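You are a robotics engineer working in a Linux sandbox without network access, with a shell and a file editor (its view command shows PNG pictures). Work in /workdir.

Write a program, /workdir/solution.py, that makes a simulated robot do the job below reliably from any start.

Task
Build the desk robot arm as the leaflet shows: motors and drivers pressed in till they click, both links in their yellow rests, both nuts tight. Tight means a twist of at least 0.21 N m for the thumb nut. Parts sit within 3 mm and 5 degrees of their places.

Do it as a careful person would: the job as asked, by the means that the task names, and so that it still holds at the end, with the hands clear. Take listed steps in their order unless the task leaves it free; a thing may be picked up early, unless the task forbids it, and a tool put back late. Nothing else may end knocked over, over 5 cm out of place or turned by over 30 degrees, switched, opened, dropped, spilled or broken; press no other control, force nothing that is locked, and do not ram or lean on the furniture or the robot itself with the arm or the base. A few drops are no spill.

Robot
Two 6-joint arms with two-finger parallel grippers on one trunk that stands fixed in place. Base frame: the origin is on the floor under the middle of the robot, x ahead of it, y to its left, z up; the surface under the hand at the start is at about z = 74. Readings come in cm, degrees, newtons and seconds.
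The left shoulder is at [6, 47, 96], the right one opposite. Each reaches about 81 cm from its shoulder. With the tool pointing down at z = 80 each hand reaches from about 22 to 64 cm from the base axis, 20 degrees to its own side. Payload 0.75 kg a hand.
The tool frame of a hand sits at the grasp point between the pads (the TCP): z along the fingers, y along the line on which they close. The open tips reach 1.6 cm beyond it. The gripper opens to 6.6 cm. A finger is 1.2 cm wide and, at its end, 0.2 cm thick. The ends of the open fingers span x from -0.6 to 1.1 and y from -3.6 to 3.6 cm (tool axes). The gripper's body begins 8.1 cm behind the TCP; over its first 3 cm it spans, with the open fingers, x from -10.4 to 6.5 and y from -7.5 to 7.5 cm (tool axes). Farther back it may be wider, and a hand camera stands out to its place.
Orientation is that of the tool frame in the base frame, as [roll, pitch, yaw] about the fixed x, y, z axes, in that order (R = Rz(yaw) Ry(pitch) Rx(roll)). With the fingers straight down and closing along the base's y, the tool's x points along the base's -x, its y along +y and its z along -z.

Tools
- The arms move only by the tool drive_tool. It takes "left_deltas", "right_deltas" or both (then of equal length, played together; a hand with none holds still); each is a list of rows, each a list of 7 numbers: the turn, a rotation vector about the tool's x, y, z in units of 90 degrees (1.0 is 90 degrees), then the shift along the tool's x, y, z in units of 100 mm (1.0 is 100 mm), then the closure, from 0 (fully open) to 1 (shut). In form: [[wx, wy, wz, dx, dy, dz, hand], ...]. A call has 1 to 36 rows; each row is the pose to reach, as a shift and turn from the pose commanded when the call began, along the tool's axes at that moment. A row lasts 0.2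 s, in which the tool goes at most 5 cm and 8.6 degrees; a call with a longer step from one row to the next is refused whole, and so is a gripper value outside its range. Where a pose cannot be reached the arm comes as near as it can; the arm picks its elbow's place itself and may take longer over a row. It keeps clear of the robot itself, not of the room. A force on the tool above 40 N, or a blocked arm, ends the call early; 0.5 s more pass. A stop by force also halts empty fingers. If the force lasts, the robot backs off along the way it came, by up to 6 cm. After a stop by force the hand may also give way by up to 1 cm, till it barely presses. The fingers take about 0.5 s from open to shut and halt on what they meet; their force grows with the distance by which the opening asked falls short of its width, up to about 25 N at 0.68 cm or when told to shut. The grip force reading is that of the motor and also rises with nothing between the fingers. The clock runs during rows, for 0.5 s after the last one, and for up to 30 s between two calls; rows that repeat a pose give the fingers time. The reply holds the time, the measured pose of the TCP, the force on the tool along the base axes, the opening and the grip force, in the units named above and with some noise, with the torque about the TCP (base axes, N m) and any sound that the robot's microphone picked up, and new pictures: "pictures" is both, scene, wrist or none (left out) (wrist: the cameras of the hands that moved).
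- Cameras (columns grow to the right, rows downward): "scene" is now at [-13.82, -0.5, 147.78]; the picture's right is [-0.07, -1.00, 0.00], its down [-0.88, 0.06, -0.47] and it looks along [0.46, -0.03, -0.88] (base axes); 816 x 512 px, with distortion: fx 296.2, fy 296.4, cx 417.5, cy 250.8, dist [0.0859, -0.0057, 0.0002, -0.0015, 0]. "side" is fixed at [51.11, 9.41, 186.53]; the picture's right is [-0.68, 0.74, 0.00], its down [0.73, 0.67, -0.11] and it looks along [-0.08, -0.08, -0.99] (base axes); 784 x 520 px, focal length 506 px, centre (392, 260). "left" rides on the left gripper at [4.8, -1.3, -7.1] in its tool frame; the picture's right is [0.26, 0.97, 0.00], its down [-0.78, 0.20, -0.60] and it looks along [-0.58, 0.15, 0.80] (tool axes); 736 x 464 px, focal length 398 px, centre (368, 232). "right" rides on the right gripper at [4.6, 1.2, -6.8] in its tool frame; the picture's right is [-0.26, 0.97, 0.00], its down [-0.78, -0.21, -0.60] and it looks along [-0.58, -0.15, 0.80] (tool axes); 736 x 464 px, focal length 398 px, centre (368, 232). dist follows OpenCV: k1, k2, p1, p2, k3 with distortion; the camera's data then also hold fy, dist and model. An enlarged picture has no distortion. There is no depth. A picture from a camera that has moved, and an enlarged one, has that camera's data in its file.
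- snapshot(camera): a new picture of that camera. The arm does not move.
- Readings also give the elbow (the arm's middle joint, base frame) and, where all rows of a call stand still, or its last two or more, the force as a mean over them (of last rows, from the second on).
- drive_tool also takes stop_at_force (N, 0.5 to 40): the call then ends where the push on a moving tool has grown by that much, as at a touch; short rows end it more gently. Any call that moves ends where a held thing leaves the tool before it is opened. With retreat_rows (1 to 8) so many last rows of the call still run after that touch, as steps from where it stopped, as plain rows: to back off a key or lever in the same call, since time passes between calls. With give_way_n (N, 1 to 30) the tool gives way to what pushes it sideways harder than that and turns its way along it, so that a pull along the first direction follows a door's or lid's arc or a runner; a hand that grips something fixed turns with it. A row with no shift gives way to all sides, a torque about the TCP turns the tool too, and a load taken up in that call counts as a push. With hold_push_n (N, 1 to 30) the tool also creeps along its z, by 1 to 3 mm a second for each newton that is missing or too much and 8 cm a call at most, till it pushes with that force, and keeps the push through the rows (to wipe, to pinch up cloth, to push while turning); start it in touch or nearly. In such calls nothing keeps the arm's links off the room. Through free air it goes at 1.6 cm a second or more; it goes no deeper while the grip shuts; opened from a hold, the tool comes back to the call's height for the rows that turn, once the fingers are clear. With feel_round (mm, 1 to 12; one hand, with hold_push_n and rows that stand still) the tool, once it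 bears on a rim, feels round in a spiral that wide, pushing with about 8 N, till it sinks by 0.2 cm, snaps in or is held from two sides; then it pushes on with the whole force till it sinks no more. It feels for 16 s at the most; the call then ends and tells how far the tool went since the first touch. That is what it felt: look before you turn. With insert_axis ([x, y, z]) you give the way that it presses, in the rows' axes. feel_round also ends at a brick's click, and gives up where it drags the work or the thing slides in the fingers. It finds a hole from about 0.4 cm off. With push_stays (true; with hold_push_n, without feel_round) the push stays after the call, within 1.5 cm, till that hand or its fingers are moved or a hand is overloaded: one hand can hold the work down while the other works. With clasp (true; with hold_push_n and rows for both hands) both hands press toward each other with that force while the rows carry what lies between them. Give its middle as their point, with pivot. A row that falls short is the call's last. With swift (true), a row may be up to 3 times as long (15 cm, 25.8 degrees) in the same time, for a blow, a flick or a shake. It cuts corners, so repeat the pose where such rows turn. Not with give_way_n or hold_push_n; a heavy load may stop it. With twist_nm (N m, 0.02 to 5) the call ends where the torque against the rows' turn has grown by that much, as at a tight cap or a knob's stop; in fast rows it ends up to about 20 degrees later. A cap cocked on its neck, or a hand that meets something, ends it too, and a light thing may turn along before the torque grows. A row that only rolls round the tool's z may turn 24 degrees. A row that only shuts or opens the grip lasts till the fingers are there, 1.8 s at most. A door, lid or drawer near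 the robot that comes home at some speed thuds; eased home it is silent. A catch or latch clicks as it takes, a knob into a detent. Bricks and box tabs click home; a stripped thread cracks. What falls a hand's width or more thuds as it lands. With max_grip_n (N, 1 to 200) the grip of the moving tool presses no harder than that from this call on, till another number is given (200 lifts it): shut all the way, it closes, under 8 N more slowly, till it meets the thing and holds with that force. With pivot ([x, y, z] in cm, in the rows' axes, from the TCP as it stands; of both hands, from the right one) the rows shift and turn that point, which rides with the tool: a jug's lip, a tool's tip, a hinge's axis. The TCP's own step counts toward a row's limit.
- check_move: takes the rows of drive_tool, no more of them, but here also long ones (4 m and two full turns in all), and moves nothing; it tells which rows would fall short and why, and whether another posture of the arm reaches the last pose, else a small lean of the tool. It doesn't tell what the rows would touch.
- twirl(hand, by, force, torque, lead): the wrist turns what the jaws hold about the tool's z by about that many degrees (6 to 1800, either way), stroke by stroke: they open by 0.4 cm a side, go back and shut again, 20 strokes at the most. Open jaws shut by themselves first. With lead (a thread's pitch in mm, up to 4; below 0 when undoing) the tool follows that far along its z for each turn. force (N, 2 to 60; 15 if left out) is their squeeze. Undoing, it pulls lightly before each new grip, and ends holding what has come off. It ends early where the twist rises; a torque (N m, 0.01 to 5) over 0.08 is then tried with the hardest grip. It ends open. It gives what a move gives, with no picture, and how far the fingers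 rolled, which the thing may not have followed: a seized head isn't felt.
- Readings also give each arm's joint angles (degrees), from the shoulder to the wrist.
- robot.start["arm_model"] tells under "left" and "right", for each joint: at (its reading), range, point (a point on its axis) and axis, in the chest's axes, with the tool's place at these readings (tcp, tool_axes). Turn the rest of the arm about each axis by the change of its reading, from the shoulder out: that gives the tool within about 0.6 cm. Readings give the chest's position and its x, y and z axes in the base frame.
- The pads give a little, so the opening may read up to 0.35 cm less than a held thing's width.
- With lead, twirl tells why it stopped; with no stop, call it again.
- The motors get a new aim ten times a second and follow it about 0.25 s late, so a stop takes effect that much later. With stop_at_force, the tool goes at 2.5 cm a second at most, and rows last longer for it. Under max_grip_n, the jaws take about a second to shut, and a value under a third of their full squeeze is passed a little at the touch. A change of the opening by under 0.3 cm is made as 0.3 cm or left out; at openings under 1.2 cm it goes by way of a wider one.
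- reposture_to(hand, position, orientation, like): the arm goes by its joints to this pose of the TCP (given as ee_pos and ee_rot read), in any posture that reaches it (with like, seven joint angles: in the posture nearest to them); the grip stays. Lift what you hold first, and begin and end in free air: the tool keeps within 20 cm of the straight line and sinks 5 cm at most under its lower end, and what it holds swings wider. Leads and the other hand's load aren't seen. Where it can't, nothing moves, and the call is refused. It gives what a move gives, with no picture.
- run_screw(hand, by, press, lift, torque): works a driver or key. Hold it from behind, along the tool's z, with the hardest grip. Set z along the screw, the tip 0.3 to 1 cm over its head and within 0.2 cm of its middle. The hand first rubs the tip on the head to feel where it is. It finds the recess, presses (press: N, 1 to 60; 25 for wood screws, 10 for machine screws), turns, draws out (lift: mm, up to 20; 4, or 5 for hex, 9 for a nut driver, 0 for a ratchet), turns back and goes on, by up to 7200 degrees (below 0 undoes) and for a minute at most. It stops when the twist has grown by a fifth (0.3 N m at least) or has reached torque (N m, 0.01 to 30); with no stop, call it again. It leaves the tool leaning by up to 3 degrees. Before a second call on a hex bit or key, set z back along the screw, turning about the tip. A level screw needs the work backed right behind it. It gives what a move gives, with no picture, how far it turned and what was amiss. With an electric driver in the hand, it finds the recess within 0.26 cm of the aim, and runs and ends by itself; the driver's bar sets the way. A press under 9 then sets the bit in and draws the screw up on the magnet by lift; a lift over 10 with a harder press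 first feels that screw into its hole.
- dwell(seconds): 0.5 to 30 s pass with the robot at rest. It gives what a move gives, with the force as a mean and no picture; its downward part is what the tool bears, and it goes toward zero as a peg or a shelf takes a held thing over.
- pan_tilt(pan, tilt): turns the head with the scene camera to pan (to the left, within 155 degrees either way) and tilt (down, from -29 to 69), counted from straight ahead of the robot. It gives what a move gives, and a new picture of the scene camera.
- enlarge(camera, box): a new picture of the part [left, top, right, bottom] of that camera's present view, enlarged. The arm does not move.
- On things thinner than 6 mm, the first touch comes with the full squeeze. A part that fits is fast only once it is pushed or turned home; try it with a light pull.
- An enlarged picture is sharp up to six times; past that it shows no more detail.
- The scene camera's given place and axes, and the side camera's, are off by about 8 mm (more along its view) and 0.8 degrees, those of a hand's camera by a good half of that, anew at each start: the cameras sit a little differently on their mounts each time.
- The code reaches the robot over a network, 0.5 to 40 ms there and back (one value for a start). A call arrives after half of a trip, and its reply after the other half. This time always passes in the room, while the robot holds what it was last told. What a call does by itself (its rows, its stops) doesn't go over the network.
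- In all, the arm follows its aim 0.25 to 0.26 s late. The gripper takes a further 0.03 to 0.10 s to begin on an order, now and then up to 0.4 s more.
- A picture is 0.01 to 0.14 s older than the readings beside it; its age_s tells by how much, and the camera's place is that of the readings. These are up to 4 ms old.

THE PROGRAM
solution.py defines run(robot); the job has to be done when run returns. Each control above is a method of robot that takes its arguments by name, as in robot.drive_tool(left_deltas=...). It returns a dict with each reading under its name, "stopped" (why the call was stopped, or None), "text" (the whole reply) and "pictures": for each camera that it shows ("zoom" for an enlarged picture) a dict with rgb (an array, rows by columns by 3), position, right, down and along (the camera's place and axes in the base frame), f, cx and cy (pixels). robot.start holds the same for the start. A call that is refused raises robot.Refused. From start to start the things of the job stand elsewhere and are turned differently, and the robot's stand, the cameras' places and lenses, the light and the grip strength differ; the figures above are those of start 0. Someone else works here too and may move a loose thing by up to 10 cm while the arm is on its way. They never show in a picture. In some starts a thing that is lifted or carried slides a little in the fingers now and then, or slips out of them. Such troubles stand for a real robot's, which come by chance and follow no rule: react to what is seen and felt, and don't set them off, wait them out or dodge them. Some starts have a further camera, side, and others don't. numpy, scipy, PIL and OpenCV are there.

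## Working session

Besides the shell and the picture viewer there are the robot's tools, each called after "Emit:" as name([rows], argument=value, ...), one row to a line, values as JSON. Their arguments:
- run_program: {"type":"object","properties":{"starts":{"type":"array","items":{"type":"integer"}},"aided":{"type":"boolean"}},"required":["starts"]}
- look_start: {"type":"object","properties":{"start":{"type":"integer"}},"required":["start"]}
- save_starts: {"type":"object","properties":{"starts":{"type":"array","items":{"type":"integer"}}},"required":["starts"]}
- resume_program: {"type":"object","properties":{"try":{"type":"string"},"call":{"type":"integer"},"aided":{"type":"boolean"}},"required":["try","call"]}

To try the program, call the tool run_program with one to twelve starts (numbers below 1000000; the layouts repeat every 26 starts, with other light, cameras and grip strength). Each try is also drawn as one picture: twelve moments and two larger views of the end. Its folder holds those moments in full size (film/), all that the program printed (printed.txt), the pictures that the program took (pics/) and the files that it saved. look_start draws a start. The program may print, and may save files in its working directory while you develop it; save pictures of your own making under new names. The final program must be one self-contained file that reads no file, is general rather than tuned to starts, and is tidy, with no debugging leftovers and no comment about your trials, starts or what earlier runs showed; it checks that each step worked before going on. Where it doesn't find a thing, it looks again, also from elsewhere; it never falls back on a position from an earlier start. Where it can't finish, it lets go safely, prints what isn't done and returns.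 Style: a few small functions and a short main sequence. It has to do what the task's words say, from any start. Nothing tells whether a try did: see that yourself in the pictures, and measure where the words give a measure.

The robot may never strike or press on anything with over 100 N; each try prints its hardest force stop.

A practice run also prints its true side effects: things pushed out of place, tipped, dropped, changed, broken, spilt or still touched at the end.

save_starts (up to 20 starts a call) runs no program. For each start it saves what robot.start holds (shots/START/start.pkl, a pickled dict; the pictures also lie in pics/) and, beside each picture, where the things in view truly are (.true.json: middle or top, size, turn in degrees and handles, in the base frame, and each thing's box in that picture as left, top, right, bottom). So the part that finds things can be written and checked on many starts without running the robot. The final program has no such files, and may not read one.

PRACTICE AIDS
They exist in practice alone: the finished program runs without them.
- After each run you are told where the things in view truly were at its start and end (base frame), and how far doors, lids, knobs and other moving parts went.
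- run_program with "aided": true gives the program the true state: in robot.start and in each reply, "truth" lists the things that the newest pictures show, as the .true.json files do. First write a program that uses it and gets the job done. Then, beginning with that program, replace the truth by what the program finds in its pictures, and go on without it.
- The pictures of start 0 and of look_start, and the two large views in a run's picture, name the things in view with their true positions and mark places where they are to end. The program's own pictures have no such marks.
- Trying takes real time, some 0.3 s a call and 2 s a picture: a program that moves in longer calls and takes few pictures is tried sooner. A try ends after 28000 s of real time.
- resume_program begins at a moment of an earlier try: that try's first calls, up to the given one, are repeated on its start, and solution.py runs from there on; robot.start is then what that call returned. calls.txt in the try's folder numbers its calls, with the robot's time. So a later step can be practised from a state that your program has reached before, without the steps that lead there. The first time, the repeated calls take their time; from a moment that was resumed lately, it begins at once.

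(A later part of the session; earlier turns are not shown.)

Emit:
resume_program(try="021_start10", call=452)

```text
start 10: the program ran to its end; ended at 1016 s after 222 calls; force stops 0; side effects: none; picture: runs/022_start10/film.png
truly, at the start (base frame, cm): arm base middle [43.5, -2.0, 78.7], turned -90.0 degrees; upper arm link middle [44.5, 27.5, 78.0], turned 7.0 degrees; forearm link middle [43.6, -25.1, 75.0], turned -149.0 degrees; ball bearing middle [55.3, -5.2, 74.4], turned -37.0 degrees; large gear middle [29.3, 38.3, 74.9], turned -104.0 degrees; small gear middle [23.3, -8.3, 74.8], turned -94.0 degrees; ball bearing middle [56.7, -12.3, 74.4], turned 104.0 degrees; large gear middle [30.6, -37.3, 74.9], turned 116.0 degrees; small gear middle [59.7, -39.3, 74.8], turned 130.0 degrees; suction cup middle [30.7, 29.1, 75.2], turned -78.0 degrees; guide bush middle [30.8, -5.4, 75.2], turned 51.0 degrees; lift rod middle [41.1, -40.6, 80.2], turned -124.0 degrees; tall motor middle [57.6, 22.0, 77.1], turned -104.0 degrees; short motor middle [41.2, -52.0, 76.4], turned -131.0 degrees; thumb nut middle [46.1, 37.0, 74.8], turned -13.0 degrees; motor driver middle [27.8, 2.8, 75.2], turned -120.0 degrees
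truly, at the end (base frame, cm): arm base middle [36.7, 1.5, 78.7], turned -86.0 degrees; upper arm link middle [36.4, 4.8, 82.9], turned -56.0 degrees; forearm link middle [43.6, -25.1, 75.0], turned -149.0 degrees; ball bearing middle [55.3, -5.2, 74.4], turned -37.0 degrees; large gear middle [33.1, 9.8, 81.2], turned -112.0 degrees; small gear middle [32.8, 13.4, 81.2], turned 12.0 degrees; ball bearing middle [33.1, 9.8, 78.4], turned 136.0 degrees; large gear middle [30.6, -37.3, 74.9], turned 116.0 degrees; small gear middle [59.7, -39.3, 74.8], turned 130.0 degrees; suction cup middle [35.1, -10.0, 76.6], turned -31.0 degrees; guide bush middle [32.7, -20.8, 75.2], turned 44.0 degrees; lift rod middle [41.1, -40.6, 80.2], turned -124.0 degrees; tall motor middle [32.8, 13.4, 78.6], turned -86.0 degrees; short motor middle [41.2, -52.0, 76.4], turned -131.0 degrees; thumb nut middle [33.1, 9.8, 83.3], turned 72.0 degrees; motor driver middle [32.0, 2.4, 76.8], turned -86.0 degrees
again: the base is not where it was
Stopped: stopped in row 2 (left hand): the arm was blocked; the commanded pose is now the measured one - done: 9
built 9 cpu 6
```

```bash
cd /workdir; echo; cat runs/022_start10/log.txt | tail -80; wc -l src/*.py
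```

```text
572 699     low 2.28 [-0.07  0.01  2.27] [-0.5, 1.8, 1.6]
573 700     low 1.83 [-0.11  0.02  1.85] [1.0, -1.7, 2.9]
574 701     low 1.38 [-0.09 -0.03  1.49] [0.9, -0.7, 2.7]
575 702     low 0.93 [-0.08 -0.01  1.04] [0.4, -0.2, 2.4]
576 702     low 0.48 [-0.02 -0.03  0.82] [1.8, -1.8, 2.4]
577 703     low 0.03 [ 0.02 -0.04  0.73] [1.6, -0.6, 15.8]
579 710     jiggled [0.02 0.02 0.74] 0.38
580 711     low 0.29 [ 0.02 -0.03  0.73] [0.6, -1.8, 10.8]
581 712     low -0.16 [ 0.06 -0.07  0.71] [0.2, -0.4, 19.8]
583 713   load 0.70 138 [ 0.02  0.01 -0.05 -0.05 -0.15 -1.51]
583 713   base 0.71 407 [ 0.01  0.03 -0.04]
583 713   part upper link 0.74 177 [ 0.01  0.    0.01 -0.02 -0.15  0.04]
583 713   PROBE shoulder large gear left kin [ 0.06 -0.07  0.71] seen [ 0.02 -0.04  0.71] tilt 0.49
587 717   load 0.73 138 [ 0.01  0.01 -0.05 -0.1  -0.22 -1.43]
587 717   base 0.78 514 [-0.03 -0.01 -0.01]
587 717   part upper link 0.79 208 [ 0.02  0.02 -0.    0.04  0.04 -0.04]
591 727     steer 3.85 [0.08 0.01 3.78] 0.04 [-0.6, -0.1, 2.3]
592 728     steer 3.70 [ 0.08 -0.    3.76] 0.04 [0.6, -0.3, 1.3]
593 728     steer 3.55 [ 0.07 -0.02  3.7 ] 0.03 [1.0, -0.5, 2.0]
594 729     steer 3.40 [ 0.02 -0.07  3.52] -0.07 [-0.2, 0.5, 2.1]
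595 730     steer 3.40 [ 0.01 -0.01  3.42] -0.07 [0.4, -1.4, 1.6]
596 731     steer 3.20 [-0.04  0.05  3.07] -0.07 [0.9, -2.0, 4.0]
597 731     steer 3.00 [-0.04  0.06  3.  ] -0.08 [-0.1, 0.0, 2.1]
598 732     steer 2.80 [-0.01  0.02  2.98] -0.08 [0.5, -0.8, 2.1]
599 733     steer 2.60 [0.04 0.01 2.71] -0.08 [0.7, -0.6, 2.1]
600 734     low 2.26 [-0.03  0.03  2.22] [2.0, -2.0, 2.9]
601 735     low 1.81 [-0.07  0.11  1.66] [-0.3, -0.3, 2.2]
602 736     low 1.36 [-0.07  0.11  1.31] [0.7, -1.6, 2.4]
603 736     low 0.91 [-0.02  0.05  0.89] [2.0, -2.6, 2.5]
604 737     low 0.46 [0.03 0.02 0.68] [1.4, -1.5, 11.1]
605 738     low 0.01 [ 0.08 -0.03  0.66] [0.2, 0.0, 15.5]
607 745     jiggled [-0.    0.05  0.18] -0.54
608 746     low -0.27 [ 0.04  0.07 -0.05] [2.0, -2.6, 15.0]
610 747   load 0.66 140 [ 0.01 -0.01  0.03  0.02 -0.16 -1.99]
610 747   base 0.73 505 [ 0.03  0.01 -0.06]
610 747   part upper link 0.24 12 [ 0.    0.02  0.01  0.01 -0.04  0.18]
610 747   PROBE shoulder large gear left kin [ 0.04  0.07 -0.05] seen [-0.04  0.06  0.05] tilt 0.18
611 748     pressed 12 [ 0.05  0.07 -0.05] [0.5, -0.6, 14.9] 
612 749     pressed 20 [ 0.05  0.07 -0.04] [1.8, -2.1, 23.5] 
613 750     eased [ 0.04  0.06 -0.05] [1.3, -3.4, 2.3] 
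619 755   base 0.73 827 [0.04 0.04 0.02]
619 755   part shoulder large gear 0.68 174 [-0.01  0.04 -0.04  0.41  0.31 -1.65]
620 756 ===== shoulder nut cpu 4.58
620 756 take nut left 0 [46.37 36.8 ]
624 762   seen 0.84 85 [ 0.11  0.17 -0.05  0.08 -0.12  0.  ]
627 764   seen 0.91 85 [ 0.03  0.   -0.06  0.11 -0.09 -0.  ]
635 774   load 0.90 60 [ 0.01  0.02 -0.02 -0.19  0.45  0.43]
635 774   base 0.73 649 [ 0.01 -0.02 -0.03]
635 774   part upper link 0.80 138 [-0.04 -0.02 -0.    0.06 -0.11  0.16]
638 777     steer 1.90 [ 0.04 -0.05  2.04] 0.01 [-0.4, -0.2, -0.2]
639 777     steer 1.75 [-0.01 -0.07  2.01] -0.10 [1.6, -1.7, 2.3]
640 778     steer 1.60 [-0.02 -0.07  1.86] 0.00 [-0.4, -2.0, 1.9]
641 779     steer 1.60 [ 0.01 -0.11  1.59] -0.00 [0.1, 0.1, 0.8]
642 780     steer 1.60 [-0.15  0.14  1.48] -0.09 [-1.5, 1.7, -2.1]
643 780     steer 1.60 [-0.02  0.05  1.5 ] 0.00 [1.8, -1.9, -2.7]
644 781     steer 1.40 [-0.01 -0.14  1.29] -0.11 [-1.9, 4.0, 0.1]
645 782     steer 1.20 [-0.01  0.02  1.29] -0.10 [-3.4, 4.5, 0.9]
646 783     steer 1.00 [ 0.06 -0.04  1.05] -0.00 [-0.7, -0.4, 1.4]
647 783     steer 0.90 [ 0.05 -0.03  0.93] -0.00 [0.0, -1.5, 2.1]
648 784     steer 0.70 [ 0.04 -0.03  0.83] -0.00 [1.1, -0.5, 2.0]
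649 785     steer 0.50 [ 0.05 -0.06  0.75] -0.01 [-2.4, 3.1, 6.0]
650 786     steer 0.35 [ 0.06 -0.06  0.75] -0.00 [-5.0, 5.9, 9.6]
651 786     steer 0.20 [ 0.06 -0.07  0.74] -0.00 [-3.4, 5.6, 11.9]
652 787     steer 0.20 [ 0.07 -0.07  0.74] -0.00 [-4.3, 6.0, 12.0]
653 788     steer 0.20 [ 0.07 -0.07  0.74] -0.00 [-4.7, 5.6, 13.1]
654 788     steer 0.20 [ 0.07 -0.07  0.74] -0.00 [-4.3, 6.2, 13.4]
655 789     steer 0.20 [ 0.07 -0.07  0.74] -0.00 [-3.9, 5.5, 12.7]
656 790     steer 0.20 [ 0.08 -0.07  0.74] -0.00 [-4.1, 5.7, 14.3]
657 791     steer 0.20 [ 0.08 -0.07  0.74] -0.00 [-4.1, 6.0, 14.8]
658 791     steer 0.20 [ 0.08 -0.07  0.74] -0.00 [-4.1, 5.9, 14.0]
659 792     steer 0.20 [ 0.08 -0.07  0.74] -0.00 [-3.9, 5.2, 13.8]
660 793     steer 0.20 [ 0.08 -0.07  0.74] -0.00 [-3.0, 6.5, 14.7]
662 856     twirl [ 0.05 -0.05  0.79] fingers rolled: 474.0|strokes: 9
663 934     twirl [-0.12  0.22 -1.07] fingers rolled: 504.0|strokes: 4
664 1001    STOP twirl the twist at the wrist rose to the torque asked for
664 1001     twirl [ 0.1   0.14 -2.57] fingers rolled: 22.0|strokes: 3|stopped: the twist at the wrist rose to the torque asked for
670 1006   base 0.25 580 [-0.24 -0.65  0.05]
670 1006 AGAIN the base is not where it was
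671 1007    STOP drive_tool stopped in row 2 (left hand): the arm was blocked
671 1007 Stopped stopped in row 2 (left hand): the arm was blocked; the commanded pose is now the measured one
   67 src/a_geom.py
  173 src/b_edges.py
  242 src/c_models.py
  183 src/d_arm.py
   62 src/e_calib.py
   71 src/f_find.py
   94 src/g_plan.py
   96 src/h_bench.py
  208 src/i_hands.py
  167 src/j_build.py
 1363 total
```

```bash
cd /workdir; cat src/a_geom.py src/b_edges.py src/c_models.py
```

```text
from collections import namedtuple
from itertools import product

import cv2
import numpy as np
from scipy.optimize import least_squares
from scipy.spatial import ConvexHull
from scipy.spatial.transform import Rotation

RAD = np.pi / 180
X, Y, UP = np.eye(3)
DOWN = np.diag([-1.0, 1.0, -1.0])
TABLE = 74.0


def turn(axis, degrees):
    return cv2.Rodrigues(np.asarray(axis, float) * degrees * RAD)[0]


def pose(place=(0, 0, 0), yaw=0.0, axes=None):
    T = np.eye(4)
    T[:3, :3] = turn(UP, yaw) if axes is None else axes
    T[:3, 3] = place
    return T


def inv(T):
    return pose(-T[:3, :3].T @ T[:3, 3], axes=T[:3, :3].T)


def apply(T, points):
    return np.asarray(points, float) @ T[:3, :3].T + T[:3, 3]


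def twist(v):
    """The pose for a shift v[:3] (cm) and a rotation vector v[3:] (radians)."""
    return pose(v[:3], axes=cv2.Rodrigues(np.array(v[3:], float))[0])


def untwist(T):
    return np.r_[T[:3, 3], Rotation.from_matrix(T[:3, :3]).as_rotvec()]


def unit(v):
    v = np.asarray(v, float)
    return v / np.maximum(np.linalg.norm(v, axis=-1, keepdims=True), 1e-9)


def wrap(angle, period=360.0):
    return (angle + period / 2) % period - period / 2


def yaw_of(T):
    return np.degrees(np.arctan2(T[1, 0], T[0, 0]))


def lean_of(T):
    return np.degrees(np.arccos(np.clip(T[2, 2], -1, 1)))


def ring(r, z, n=24, at=(0, 0), start=0.0):
    a = np.radians(start + np.arange(n) * 360 / n)
    return np.c_[at[0] + r * np.cos(a), at[1] + r * np.sin(a), np.full(n, z)]


def rect(x, y, z, at=(0, 0)):
    return np.array([[at[0] + i * x / 2, at[1] + j * y / 2, z] for i, j in ((1, 1), (-1, 1), (-1, -1), (1, -1))])
# ---------------------------------------------------------------- fitting shapes to pictures

class Shape:
    """Edges to look for in a picture, and the convex lumps that hide them and take up room."""

    def __init__(self):
        self.edges = np.zeros((0, 7))
        self.lumps = []
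        self.faces = []

    def add(self, points, tangents, radius=0.0):
        self.edges = np.r_[self.edges, np.c_[points, tangents, np.broadcast_to(radius, len(points))]]

    def line(self, a, b, n, radius=0.0):
        """A straight edge or, with a radius, one outline of a rod about that line."""
        a, b = np.array(a, float), np.array(b, float)
        along = (np.arange(n)[:, None] + 0.8) / (n + 0.6)
        self.add(a + along * (b - a), np.tile(unit(b - a), (n, 1)), radius)

    def loop(self, corners, step, radius=0.0):
        for a, b in zip(corners, np.roll(corners, -1, 0)):
            self.line(a, b, int(np.ceil(np.linalg.norm(b - a) / step)), radius)

    def circle(self, r, z, n, at=(0, 0)):
        self.add(ring(r, z, n, at), ring(1, 0, n, start=90))

    def sides(self, r, low, high, n, at=(0, 0)):
        self.line((*at, low), (*at, high), n, r)
        self.line((*at, high), (*at, low), n, r)

    def lump(self, *corners):
        corners = np.vstack(corners)
        self.lumps.append(corners)
        self.faces.append(np.unique(ConvexHull(corners).equations.round(5), axis=0))

    def drum(self, r, low, high, at=(0, 0), top=None):
        self.lump(ring(r, low, 24, at), ring(top or r, high, 24, at))

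    def join(self, other, T, edges=True):
        if edges:
            self.add(apply(T, other.edges[:, :3]), other.edges[:, 3:6] @ T[:3, :3].T, other.edges[:, 6])
        self.lumps += [apply(T, lump) for lump in other.lumps]
        self.faces += [faces @ inv(T) for faces in other.faces]
        return self

    def hides(self, eye, points, slack=0.03):
        hidden = np.zeros(len(points), bool)
        for faces in self.faces:
            near = faces[:, :3] @ eye + faces[:, 3] + slack
            far = points @ faces[:, :3].T + faces[:, 3] + slack
            cut = near / (near - far + 1e-12)
            enter = np.where((near > 0) & (far <= 0), cut, 0).max(1)
            leave = np.where((near <= 0) & (far > 0), cut, 1).min(1)
            hidden |= (enter < leave) & ~((near > 0) & (far > 0)).any(1)
        return hidden


def sample(image, pixels):
    grid = (pixels.reshape(len(pixels), -1, 2) - 0.5).astype(np.float32)
    values = [cv2.remap(image, rows, None, cv2.INTER_LINEAR, borderMode=cv2.BORDER_REPLICATE)
              for rows in np.array_split(grid, len(grid) // 30000 + 1)]
    return np.concatenate(values).reshape(*pixels.shape[:-1], -1)


def camera_pose(picture):
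    axes = np.array([picture["right"], picture["down"], picture["along"]], float).T
    return pose(picture["position"], axes=Rotation.from_matrix(axes).as_matrix())


class View:
    """A picture with the pose of its camera and a mask of the pixels that are not to be used."""

    def __init__(self, picture, camera):
        self.rgb = np.asarray(picture["rgb"], np.float32)
        self.rgb = self.rgb * np.float32(140 / max(np.percentile(self.rgb[::4, ::4], 75), 20))
        self.smooth = cv2.GaussianBlur(self.rgb, (0, 0), 0.7)
        self.focal = float(picture["f"])
        self.centre = np.array([picture["cx"], picture["cy"]], float)
        self.camera = camera
        self.mask = np.zeros(self.rgb.shape[:2], np.uint8)
        self.fields = {}

    def project(self, points):
        local = apply(inv(self.camera), points)
        return self.centre + self.focal * local[..., :2] / np.maximum(local[..., 2:], 0.3)

    def cover(self, shape, T, margin=4):
        for lump in shape.lumps:
            hull = cv2.convexHull(self.project(apply(T, lump)).round().astype(np.int32))
            cv2.fillConvexPoly(self.mask, hull, 1)
            cv2.polylines(self.mask, [hull], True, 1, 2 * margin)

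    def shows(self, pixels):
        size = np.array(self.mask.shape[::-1])
        column, row = np.moveaxis(np.clip(pixels, 0, size - 1).astype(int), -1, 0)
        return ((pixels > 3) & (pixels < size - 3)).all(-1) & (self.mask[row, column] == 0)

    def outline(self, shape, T):
        """The edge points that should show: in the shape's frame, as pixels, and their normals there."""
        eye = apply(inv(T), self.camera[:3, 3])
        points, tangents, radius = np.split(shape.edges, [3, 6], 1)
        sight = np.cross(np.cross(tangents, points - eye), tangents)
        sine = np.clip(radius / np.linalg.norm(sight, axis=1, keepdims=True), -1, 1)
        points = points + radius * (np.sqrt(1 - sine ** 2) * np.cross(unit(sight), tangents) - sine * unit(sight))
        pixels = self.project(apply(T, points))
        keep = self.shows(pixels)
        keep[keep] = ~shape.hides(eye, points[keep])
        points, pixels = points[keep], pixels[keep]
        along = unit(self.project(apply(T, points + 1e-3 * tangents[keep])) - pixels)
        return points, pixels, along[:, ::-1] * [-1, 1]

    def field(self, blur):
        """How strongly, and in which direction, an edge runs near each pixel."""
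        if blur not in self.fields:
            image = cv2.GaussianBlur(self.rgb, (0, 0), 1.0)
            x, y = cv2.Sobel(image, -1, 1, 0) / 8, cv2.Sobel(image, -1, 0, 1) / 8
            field = np.dstack([(x * x - y * y).mean(2), 2 * (x * y).mean(2)])
            field /= (x * x + y * y).mean(2)[..., None] + 16
            self.fields[blur] = cv2.GaussianBlur(field * (self.mask == 0)[..., None], (0, 0), blur)
        return self.fields[blur]

    def nearest_edges(self, pixels, normals, reach):
        """How far along each normal the likeliest edge lies, and whether there is one."""
        steps = np.arange(-reach - 1, reach + 1.01, 0.5)
        across = (normals[:, ::-1] * [1, -1])[:, None, None] * np.array([[-1.2], [0], [1.2]])
        profile = sample(self.smooth, (pixels[:, None] + steps[:, None] * normals[:, None])[:, :, None] + across).mean(2)
        slope = np.linalg.norm(profile[:, 2:] - profile[:, :-2], axis=2) / np.sqrt(3)
        before, peak, after, steps = slope[:, :-2], slope[:, 1:-1], slope[:, 2:], steps[2:-2]
        score = ((peak > before) & (peak >= after) & (peak > 2.5)) * np.sqrt(peak) * np.exp(-1.4 * (steps / reach) ** 2)
        best = np.arange(len(pixels)), score.argmax(1)
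        bend = np.minimum(before[best] - 2 * peak[best] + after[best], -1e-6)
        return steps[best[1]] + 0.25 * (before[best] - after[best]) / bend, score[best] > 0


def slide(view, shape, T, reach, blur=1.5, step=2):
    """The score and pose after the shift across the picture that lays the shape best on its edges."""
    points, pixels, normals = view.outline(shape, T)
    if len(points) < 12:
        return 0.0, T
    steps = np.arange(-(reach // step), reach // step + 1) * step
    shifts = np.stack(np.meshgrid(steps, steps), -1).reshape(-1, 2)
    doubled = np.c_[normals[:, 0] ** 2 - normals[:, 1] ** 2, 2 * normals[:, 0] * normals[:, 1]]
    scores = np.einsum("psk,pk->s", sample(view.field(blur), pixels[:, None] + shifts), doubled) / (len(points) + 12)
    depth = apply(inv(view.camera) @ T, points)[:, 2].mean()
    return scores.max(), pose(view.camera[:3, :2] @ shifts[scores.argmax()] * depth / view.focal) @ T


Fit = namedtuple("Fit", "pose share count information")


def refine(views, shape, T, spread, prior=None, reaches=(8, 6, 4, 3, 2, 2)):
    """Fit the pose to the edges. It may differ from prior by about spread (cm and degrees, own axes)."""
    prior = T if prior is None else prior
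    stiffness = np.diag(1 / (np.array(spread) * [1, 1, 1, RAD, RAD, RAD]) ** 2)
    for reach in reaches:
        rows, misses, count = [np.zeros((0, 6))], [np.zeros(0)], 0
        for view in views:
            points, pixels, normals = view.outline(shape, T)
            if len(points):
                offsets, found = view.nearest_edges(pixels, normals, reach)
                seen = inv(view.camera) @ T
                local = apply(seen, points)
                pull = np.c_[normals, -(normals * local[:, :2]).sum(1) / local[:, 2]] * view.focal / local[:, 2:] @ seen[:3, :3]
                rows.append(np.c_[pull, np.cross(points, pull)][found])
                misses.append(offsets[found])
                count += len(points)
        rows, misses = np.vstack(rows), np.concatenate(misses)
        step, drift = np.zeros(6), untwist(inv(prior) @ T)
        for _ in range(6):
            weighted = rows.T / (1 + (4 * (misses - rows @ step) / reach) ** 2) ** 1.5
            step = np.linalg.solve(weighted @ rows + stiffness, weighted @ misses - stiffness @ drift)
        T = T @ twist(step)
    return Fit(T, (abs(misses - rows @ step) < 1).sum() / max(count, 50), count, weighted @ rows + stiffness)
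# ---------------------------------------------------------------- the kit and the hand (cm)

def socket(x, y, low, high, wall):
    shape = Shape()
    for a, b in zip(rect(x, y, low), np.roll(rect(x, y, low), 1, 0)):
        outer = np.array([a, b])
        inner = outer - np.sign(outer) * [wall, wall, 0]
        shape.lump(outer, inner, outer + UP * (high - low), inner + UP * (high - low - 0.25))
    shape.loop(rect(x, y, high), 0.4)
    return shape


def rest(height):
    shape = Shape()
    shape.loop(rect(1.2, 4.39, -0.545), 0.45)
    shape.lump(rect(1.2, 4.39, -0.545), rect(1.2, 4.39, 0))
    shape.lump(rect(1.0, 1.2, 1.5 - height), rect(1.0, 1.2, -0.545))
    for i in (-1, 1):
        shape.line((0.6 * i, -1.85, 0), (0.6 * i, 1.85, 0), 8)
        shape.line((-0.6, 2.195 * i, 0.86), (0.6, 2.195 * i, 0.86), 3)
        shape.lump(rect(1.2, 0.35, 0, (0, 2.02 * i)), rect(1.2, 0.15, 0.86, (0, 2.12 * i)))
        for j in (-1, 1):
            shape.line((0.6 * j, 2.195 * i, -0.545), (0.6 * j, 2.195 * i, 0.86), 3)
    return shape


def base_shape():
    shape, post, cup = Shape(), (-8.49, -3.0), (11.36, -2.5)
    shape.loop(rect(28.79, 12.79, 0.877), 0.7, 0.605)
    shape.lump(rect(30, 14, 0.1), rect(30, 14, 1.12), rect(29.27, 13.27, 1.48))
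    shape.loop(rect(9.51, 3.96, 1.56, (1.38, -4.6)), 0.45)
    shape.circle(1.835, 3.92, 40, post)
    shape.circle(1.865, 1.48, 30, post)
    shape.sides(1.865, 1.48, 3.92, 6, post)
    shape.drum(1.835, 1.48, 3.92, post)
    shape.sides(0.49, 3.92, 8.08, 10, post)
    shape.drum(0.49, 3.92, 8.08, post)
    shape.drum(0.38, 8.08, 9.3, post)
    shape.circle(0.3, 9.4, 12, post)
    shape.join(socket(3.5, 3.5, 1.48, 1.98, 0.27), pose((-12.11, -3.0, 0)))
    shape.loop(rect(2.96, 2.96, 1.73, (-12.11, -3.0)), 0.4)
    for x in (-1.21, 3.97):
        shape.join(socket(2.28, 2.87, 1.56, 2.23, 0.3), pose((x, -4.6, 0)))
        shape.loop(rect(2.28, 2.87, 1.56, (x, -4.6)), 0.45)
        shape.loop(rect(1.68, 2.27, 1.56, (x, -4.6)), 0.45)
    for r, z in ((1.75, 1.83), (1.75, 1.48), (1.33, 1.48)):
        shape.circle(r, z, 24, cup)
    outer, inner = ring(1.75, 1.48, 12, cup), ring(1.33, 1.48, 12, cup)
    for i in range(12):
        wall = np.array([outer[i], outer[i - 1], inner[i], inner[i - 1]])
        shape.lump(wall, wall + 0.35 * UP)
    shape.join(rest(4.85), pose((0.88, 2.29, 4.85), 30))
    return shape.join(rest(8.38), pose((8.37, -0.88, 8.38), -30))


def fingers(opening):
    """The two fingers in the tool frame."""
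    shape = Shape()
    sections = ((1.62, 0.795, -0.205, 0, 0.165), (-2.5, 1.625, -1.695, 0.415, 1.985),
                (-3.4, 2.6, -2.1, 0.5, 2.45), (-6, 2.9, -3, 0.7, 2.7))
    for side in (1, -1):
        tip, middle, knee, root = (np.array([[x, side * (opening / 2 + y), z] for x, y in
                                             ((front, inner), (back, inner), (back, outer), (front, outer))])
                                   for z, front, back, inner, outer in sections)
        shape.line(tip[0], tip[1], 8)
        shape.line(tip[0], tip[3], 2)
        shape.line(tip[1], middle[1], 16)
        shape.line(tip[3], middle[3], 16)
        shape.lump(tip, middle)
        shape.lump(middle, knee, root)
    return shape


def turned(circles, drums):
    """A round part from its rims (radius, height) and its drums (radius, from, to; a cone with a top radius)."""
    shape = Shape()
    for r, z in circles:
        shape.circle(r, z, int(14 + 16 * r))
    for r, low, high, *top in drums:
        shape.drum(r, low, high, (0, 0), *top)
        if not top:
            shape.sides(r, low, high, int(2 + 3 * (high - low)))
    return shape


def gear(teeth, root, tip, hub, top, bore):
    shape = turned([(hub - 0.05, top), (bore, top), (hub, 0.8)], [(hub, 0.8, top)])
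    shape.drum(tip, 0, 0.8)
    for k in range(teeth):
        for side in (-1, 1):
            flank = np.c_[np.linspace(root, tip, 3), side * np.array([0.165, 0.145, 0.06]), [0.8] * 3]
            flank = apply(pose(yaw=k * 360 / teeth), flank)
            shape.line(flank[0], flank[1], 1)
            shape.line(flank[1], flank[2], 1)
    return shape


def motor(top):
    shape = turned([(1.1, top + 0.22), (0.17, top + 1.7)], [(0.25, top + 0.3, top + 1.6)])
    shape.drum(1.05, top, top + 0.22)
    shape.lump(rect(2.72, 2.72, 0.05), rect(2.72, 2.72, top - 0.05))
    for side, z in ((2.7, top - 0.06), (2.77, top - 0.51), (2.73, 0.55), (2.79, 0.11)):
        shape.loop(rect(side, side, z), 0.4)
    for x, y, _ in rect(2.32, 2.32, 0):
        shape.sides(0.23, 0.7, top - 0.7, 4, (x, y))
    return shape


def driver():
    shape = Shape()
    for x, y, low, high in ((1.58, 2.18, 0.02, 0.84), (1.8, 2.4, 0.84, 0.98), (1.26, 1.8, 0.98, 2.4)):
        shape.lump(rect(x, y, low), rect(x, y, high))
        shape.loop(rect(x, y, high if x < 1.5 else low), 0.25)
        if high - low > 0.5:
            for corner in rect(x, y, low + 0.1):
                shape.line(corner, corner + (high - low - 0.2) * UP, 3)
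    shape.loop(rect(1.8, 2.4, 0.98), 0.3)
    return shape


def link(length):
    """A link with its hexagon at the origin and its other end on the x axis."""
    shape, arc = Shape(), ring(1, 0, 28, start=90)[:15]
    for z in (0.01, 1.36):
        for side, x in ((1, 0), (-1, length)):
            shape.add(side * 1.78 * arc + (x, 0, z), np.cross(UP, arc))
            shape.line((0, side * 1.78, z), (length, side * 1.78, z), 26)
    shape.lump(*(side * 1.78 * arc + (x, 0, z) for side, x in ((1, 0), (-1, length)) for z in (0, 1.36)))
    shape.loop(ring(1.13, 2.1, 6), 0.3)
    shape.loop(ring(1.13, 1.38, 6), 0.4)
    shape.lump(ring(1.13, 2.1, 6), ring(1.13, 1.38, 6))
    shape.circle(0.52, 2.1, 18)
    return shape


def upper_link():
    post = turned([(1.5, 2.75), (1.59, 1.4), (0.3, 8.0)], [(1.59, 1.4, 2.72), (0.49, 2.75, 6.7), (0.39, 6.8, 7.9)])
    shape = link(12).join(post, pose((12, 0, 0)))
    shape.loop(rect(2.97, 2.97, 1.66, (8.39, 0)), 0.4)
    return shape.join(socket(3.44, 3.44, 1.4, 1.88, 0.25), pose((8.39, 0, 0)))


def forearm():
    shape = link(11)
    shape.circle(0.84, 1.4, 26, (11, 0))
    return shape


def block():
    shape = Shape()
    shape.loop(rect(5, 5, 3.1), 0.5)
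    shape.loop(rect(5, 5, 0), 0.5)
    shape.lump(rect(5, 5, 0), rect(5, 5, 3.1))
    for corner in rect(5, 5, 0):
        shape.line(corner, corner + 3.1 * UP, 5)
    return shape


def slab(x, y, z):
    shape = Shape()
    shape.lump(rect(x, y, 0), rect(x, y, z))
    return shape


def leaflet():
    """The leaflet, leaning back from the middle of its foot."""
    shape, slope = Shape(), pose(axes=turn(Y, -60))
    shape.loop(apply(slope, rect(30, 42.3, 0.2, (15, 0))), 0.6)
    shape.lump(apply(slope, rect(7, 42.3, 0, (3.5, 0))), apply(slope, rect(7, 42.3, 0.3, (3.5, 0))))
    for x in np.arange(8.5, 30, 3):
        shape.lump(apply(slope, rect(3, 42.2, 0, (x, 0))), apply(slope, rect(3, 42.2, 0.3, (x, 0))))
    return shape


def hand_body():
    shape = Shape()
    for x, y, at, near, far in ((7, 16, 0, -7.7, -13), (9, 10, 0, -13, -24), (4.4, 6.4, 5, -6, -12.5), (8, 8, -6.9, -8.1, -17.5)):
        shape.lump(rect(x, y, near, (at, 0)), rect(x, y, far, (at, 0)))
    return shape


# Hue, saturation and brightness, from and to, in a picture in which the table is a grey of brightness 1.
WHITE, DARK = [((-30, 0, 1.14), (330, 0.28, 9))], [((-30, 0, 0), (330, 0.35, 0.68))]
RED, ORANGE, WOOD, BRASS, GREEN, BLUE, PURPLE = ([((low, 0.35, 0.15), (high, 1, 9))] for low, high in
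                                                 ((-15, 11), (11, 28), (20, 35), (32, 55), (110, 175), (200, 240), (255, 300)))

# period: the turn after which a thing looks the same. A grip's frame lies between the fingertips, which close along its y.
LEANS = (0, 8, -8, 16, -16, 22, -24, 28, -32, 34, 40, 46)
Kind = namedtuple("Kind", "name shape colours period grips leans", defaults=((), LEANS))
Grip = namedtuple("Grip", "frame width")


def across(width, height, x=0.0, yaws=(0,)):
    return [Grip(pose((x, 0, height), yaw), width) for yaw in yaws]


BASE = Kind("base", base_shape(), DARK, 360)
LEAFLET = Kind("leaflet", leaflet(), WHITE + DARK, 70)
BLOCK = Kind("block", block(), WOOD, 90)
UPPER_LINK = Kind("upper link", upper_link(), ORANGE, 360,
                  across(3.56, 0.35, 1.2, (0, 180)) + across(3.56, 0.35, 4.6, (0, 180)) + across(3.18, 1.7, 12, range(0, 360, 30)))
FOREARM = Kind("forearm link", forearm(), WHITE, 360,
               across(3.56, 0.35, 1.5, (0, 180)) + across(3.56, 0.35, 8, (0, 180)) + across(1.96, 1.55, 0, range(0, 360, 60)))
LARGE_GEAR = Kind("large gear", gear(24, 2.15, 2.6, 1.39, 1.8, 0.58), WHITE, 15, across(2.78, 1.0))
SMALL_GEAR = Kind("small gear", gear(12, 0.95, 1.4, 0.69, 1.7, 0.28), BLUE, 30, across(1.38, 1.0))
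TALL_MOTOR = Kind("tall motor", motor(4.6), DARK, 90, across(2.8, 2.6))
SHORT_MOTOR = Kind("short motor", motor(3.2), DARK, 90, across(2.8, 1.6))
DRIVER = Kind("driver", driver(), PURPLE, 180, across(1.8, 1.25) + across(1.26, 1.25, 0, (90,)))
BEARING = Kind("bearing", turned([(1.24, 0.9), (0.78, 0.9), (0.54, 0.86), (1.48, 0.84), (1.48, 0.06)],
                                 [(1.48, 0.05, 0.88)]), DARK, 15, across(2.96, 0.3))
CUP = Kind("cup", turned([(1.29, 0.03), (0.89, 1.3), (0.88, 2.29), (0.54, 2.4)],
                         [(1.28, 0, 0.85, 0.7), (0.89, 1.3, 2.38)]), GREEN, 15, across(1.75, 1.55))
BUSH = Kind("bush", turned([(0.77, 0.04), (1.18, 1.43), (1.14, 2.38), (0.47, 2.4)],
                           [(0.79, 0, 1.43), (1.18, 1.43, 2.38)]), RED, 15, across(2.36, 1.7))
NUT = Kind("nut", turned([(1.41, 0.55), (1.32, 1.6), (0.51, 1.6)],
                         [(0.8, 0, 0.5), (1.41, 0.55, 1.55)]), BRASS, 15, across(2.8, 0.75, -0.3))
ROD = Kind("rod", turned([(0.98, 10.11), (0.98, 11.59)],
                         [(0.4, 0.1, 10.11), (0.98, 10.11, 11.55)]), DARK, 15, across(1.92, 10.5))
HANDLES = ((Kind("pedestal", None, None, 15, across(3.7, 2.1, 0.2), range(20, 65, 4)), pose((-8.49, -3, 0))),
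           (Kind("rest", None, None, 180, across(4.4, 6.9) + across(1.2, 6.9, 0, (90,)), range(20, 70, 4)), pose((8.37, -0.88, 0), -30)))

# A seat lies on the base or on the part of an earlier step. Its part meets it this high (entry) above its place.
Step = namedtuple("Step", "kind parent seat entry")
STEPS = {
    "cup": Step(CUP, "base", pose((11.36, -2.5, 1.5)), 0.4),
    "first driver": Step(DRIVER, "base", pose((-1.21, -4.6, 1.56)), 0.7),
    "second driver": Step(DRIVER, "base", pose((3.97, -4.6, 1.56)), 0.7),
    "shoulder bearing": Step(BEARING, "base", pose((-8.49, -3, 3.92)), 5.5),
    "tall motor": Step(TALL_MOTOR, "base", pose((-12.11, -3, 1.5)), 0.5),
    "upper link": Step(UPPER_LINK, "base", pose((-8.49, -3, 4.83), 30), 4.6),
    "shoulder small gear": Step(SMALL_GEAR, "tall motor", pose((0, 0, 4.8), 15), 1.5),
    "shoulder large gear": Step(LARGE_GEAR, "upper link", pose((0, 0, 1.4)), 3.2),
    "shoulder nut": Step(NUT, "upper link", pose((0, 0, 3.2)), 1.4),
    "elbow bearing": Step(BEARING, "upper link", pose((12, 0, 2.73)), 5.3),
    "short motor": Step(SHORT_MOTOR, "upper link", pose((8.39, 0, 1.4)), 0.5),
    "forearm link": Step(FOREARM, "upper link", pose((12, 0, 3.6), -60), 4.4),
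    "elbow small gear": Step(SMALL_GEAR, "short motor", pose((0, 0, 3.4), 15), 1.5),
    "elbow large gear": Step(LARGE_GEAR, "forearm link", pose((0, 0, 1.4)), 3.0),
    "elbow nut": Step(NUT, "forearm link", pose((0, 0, 3.2)), 1.2),
    "bush": Step(BUSH, "forearm link", pose((11, 0, 0)), 1.4),
    "rod": Step(ROD, "bush", pose((0, 0, -6)), 8.4),
}
```

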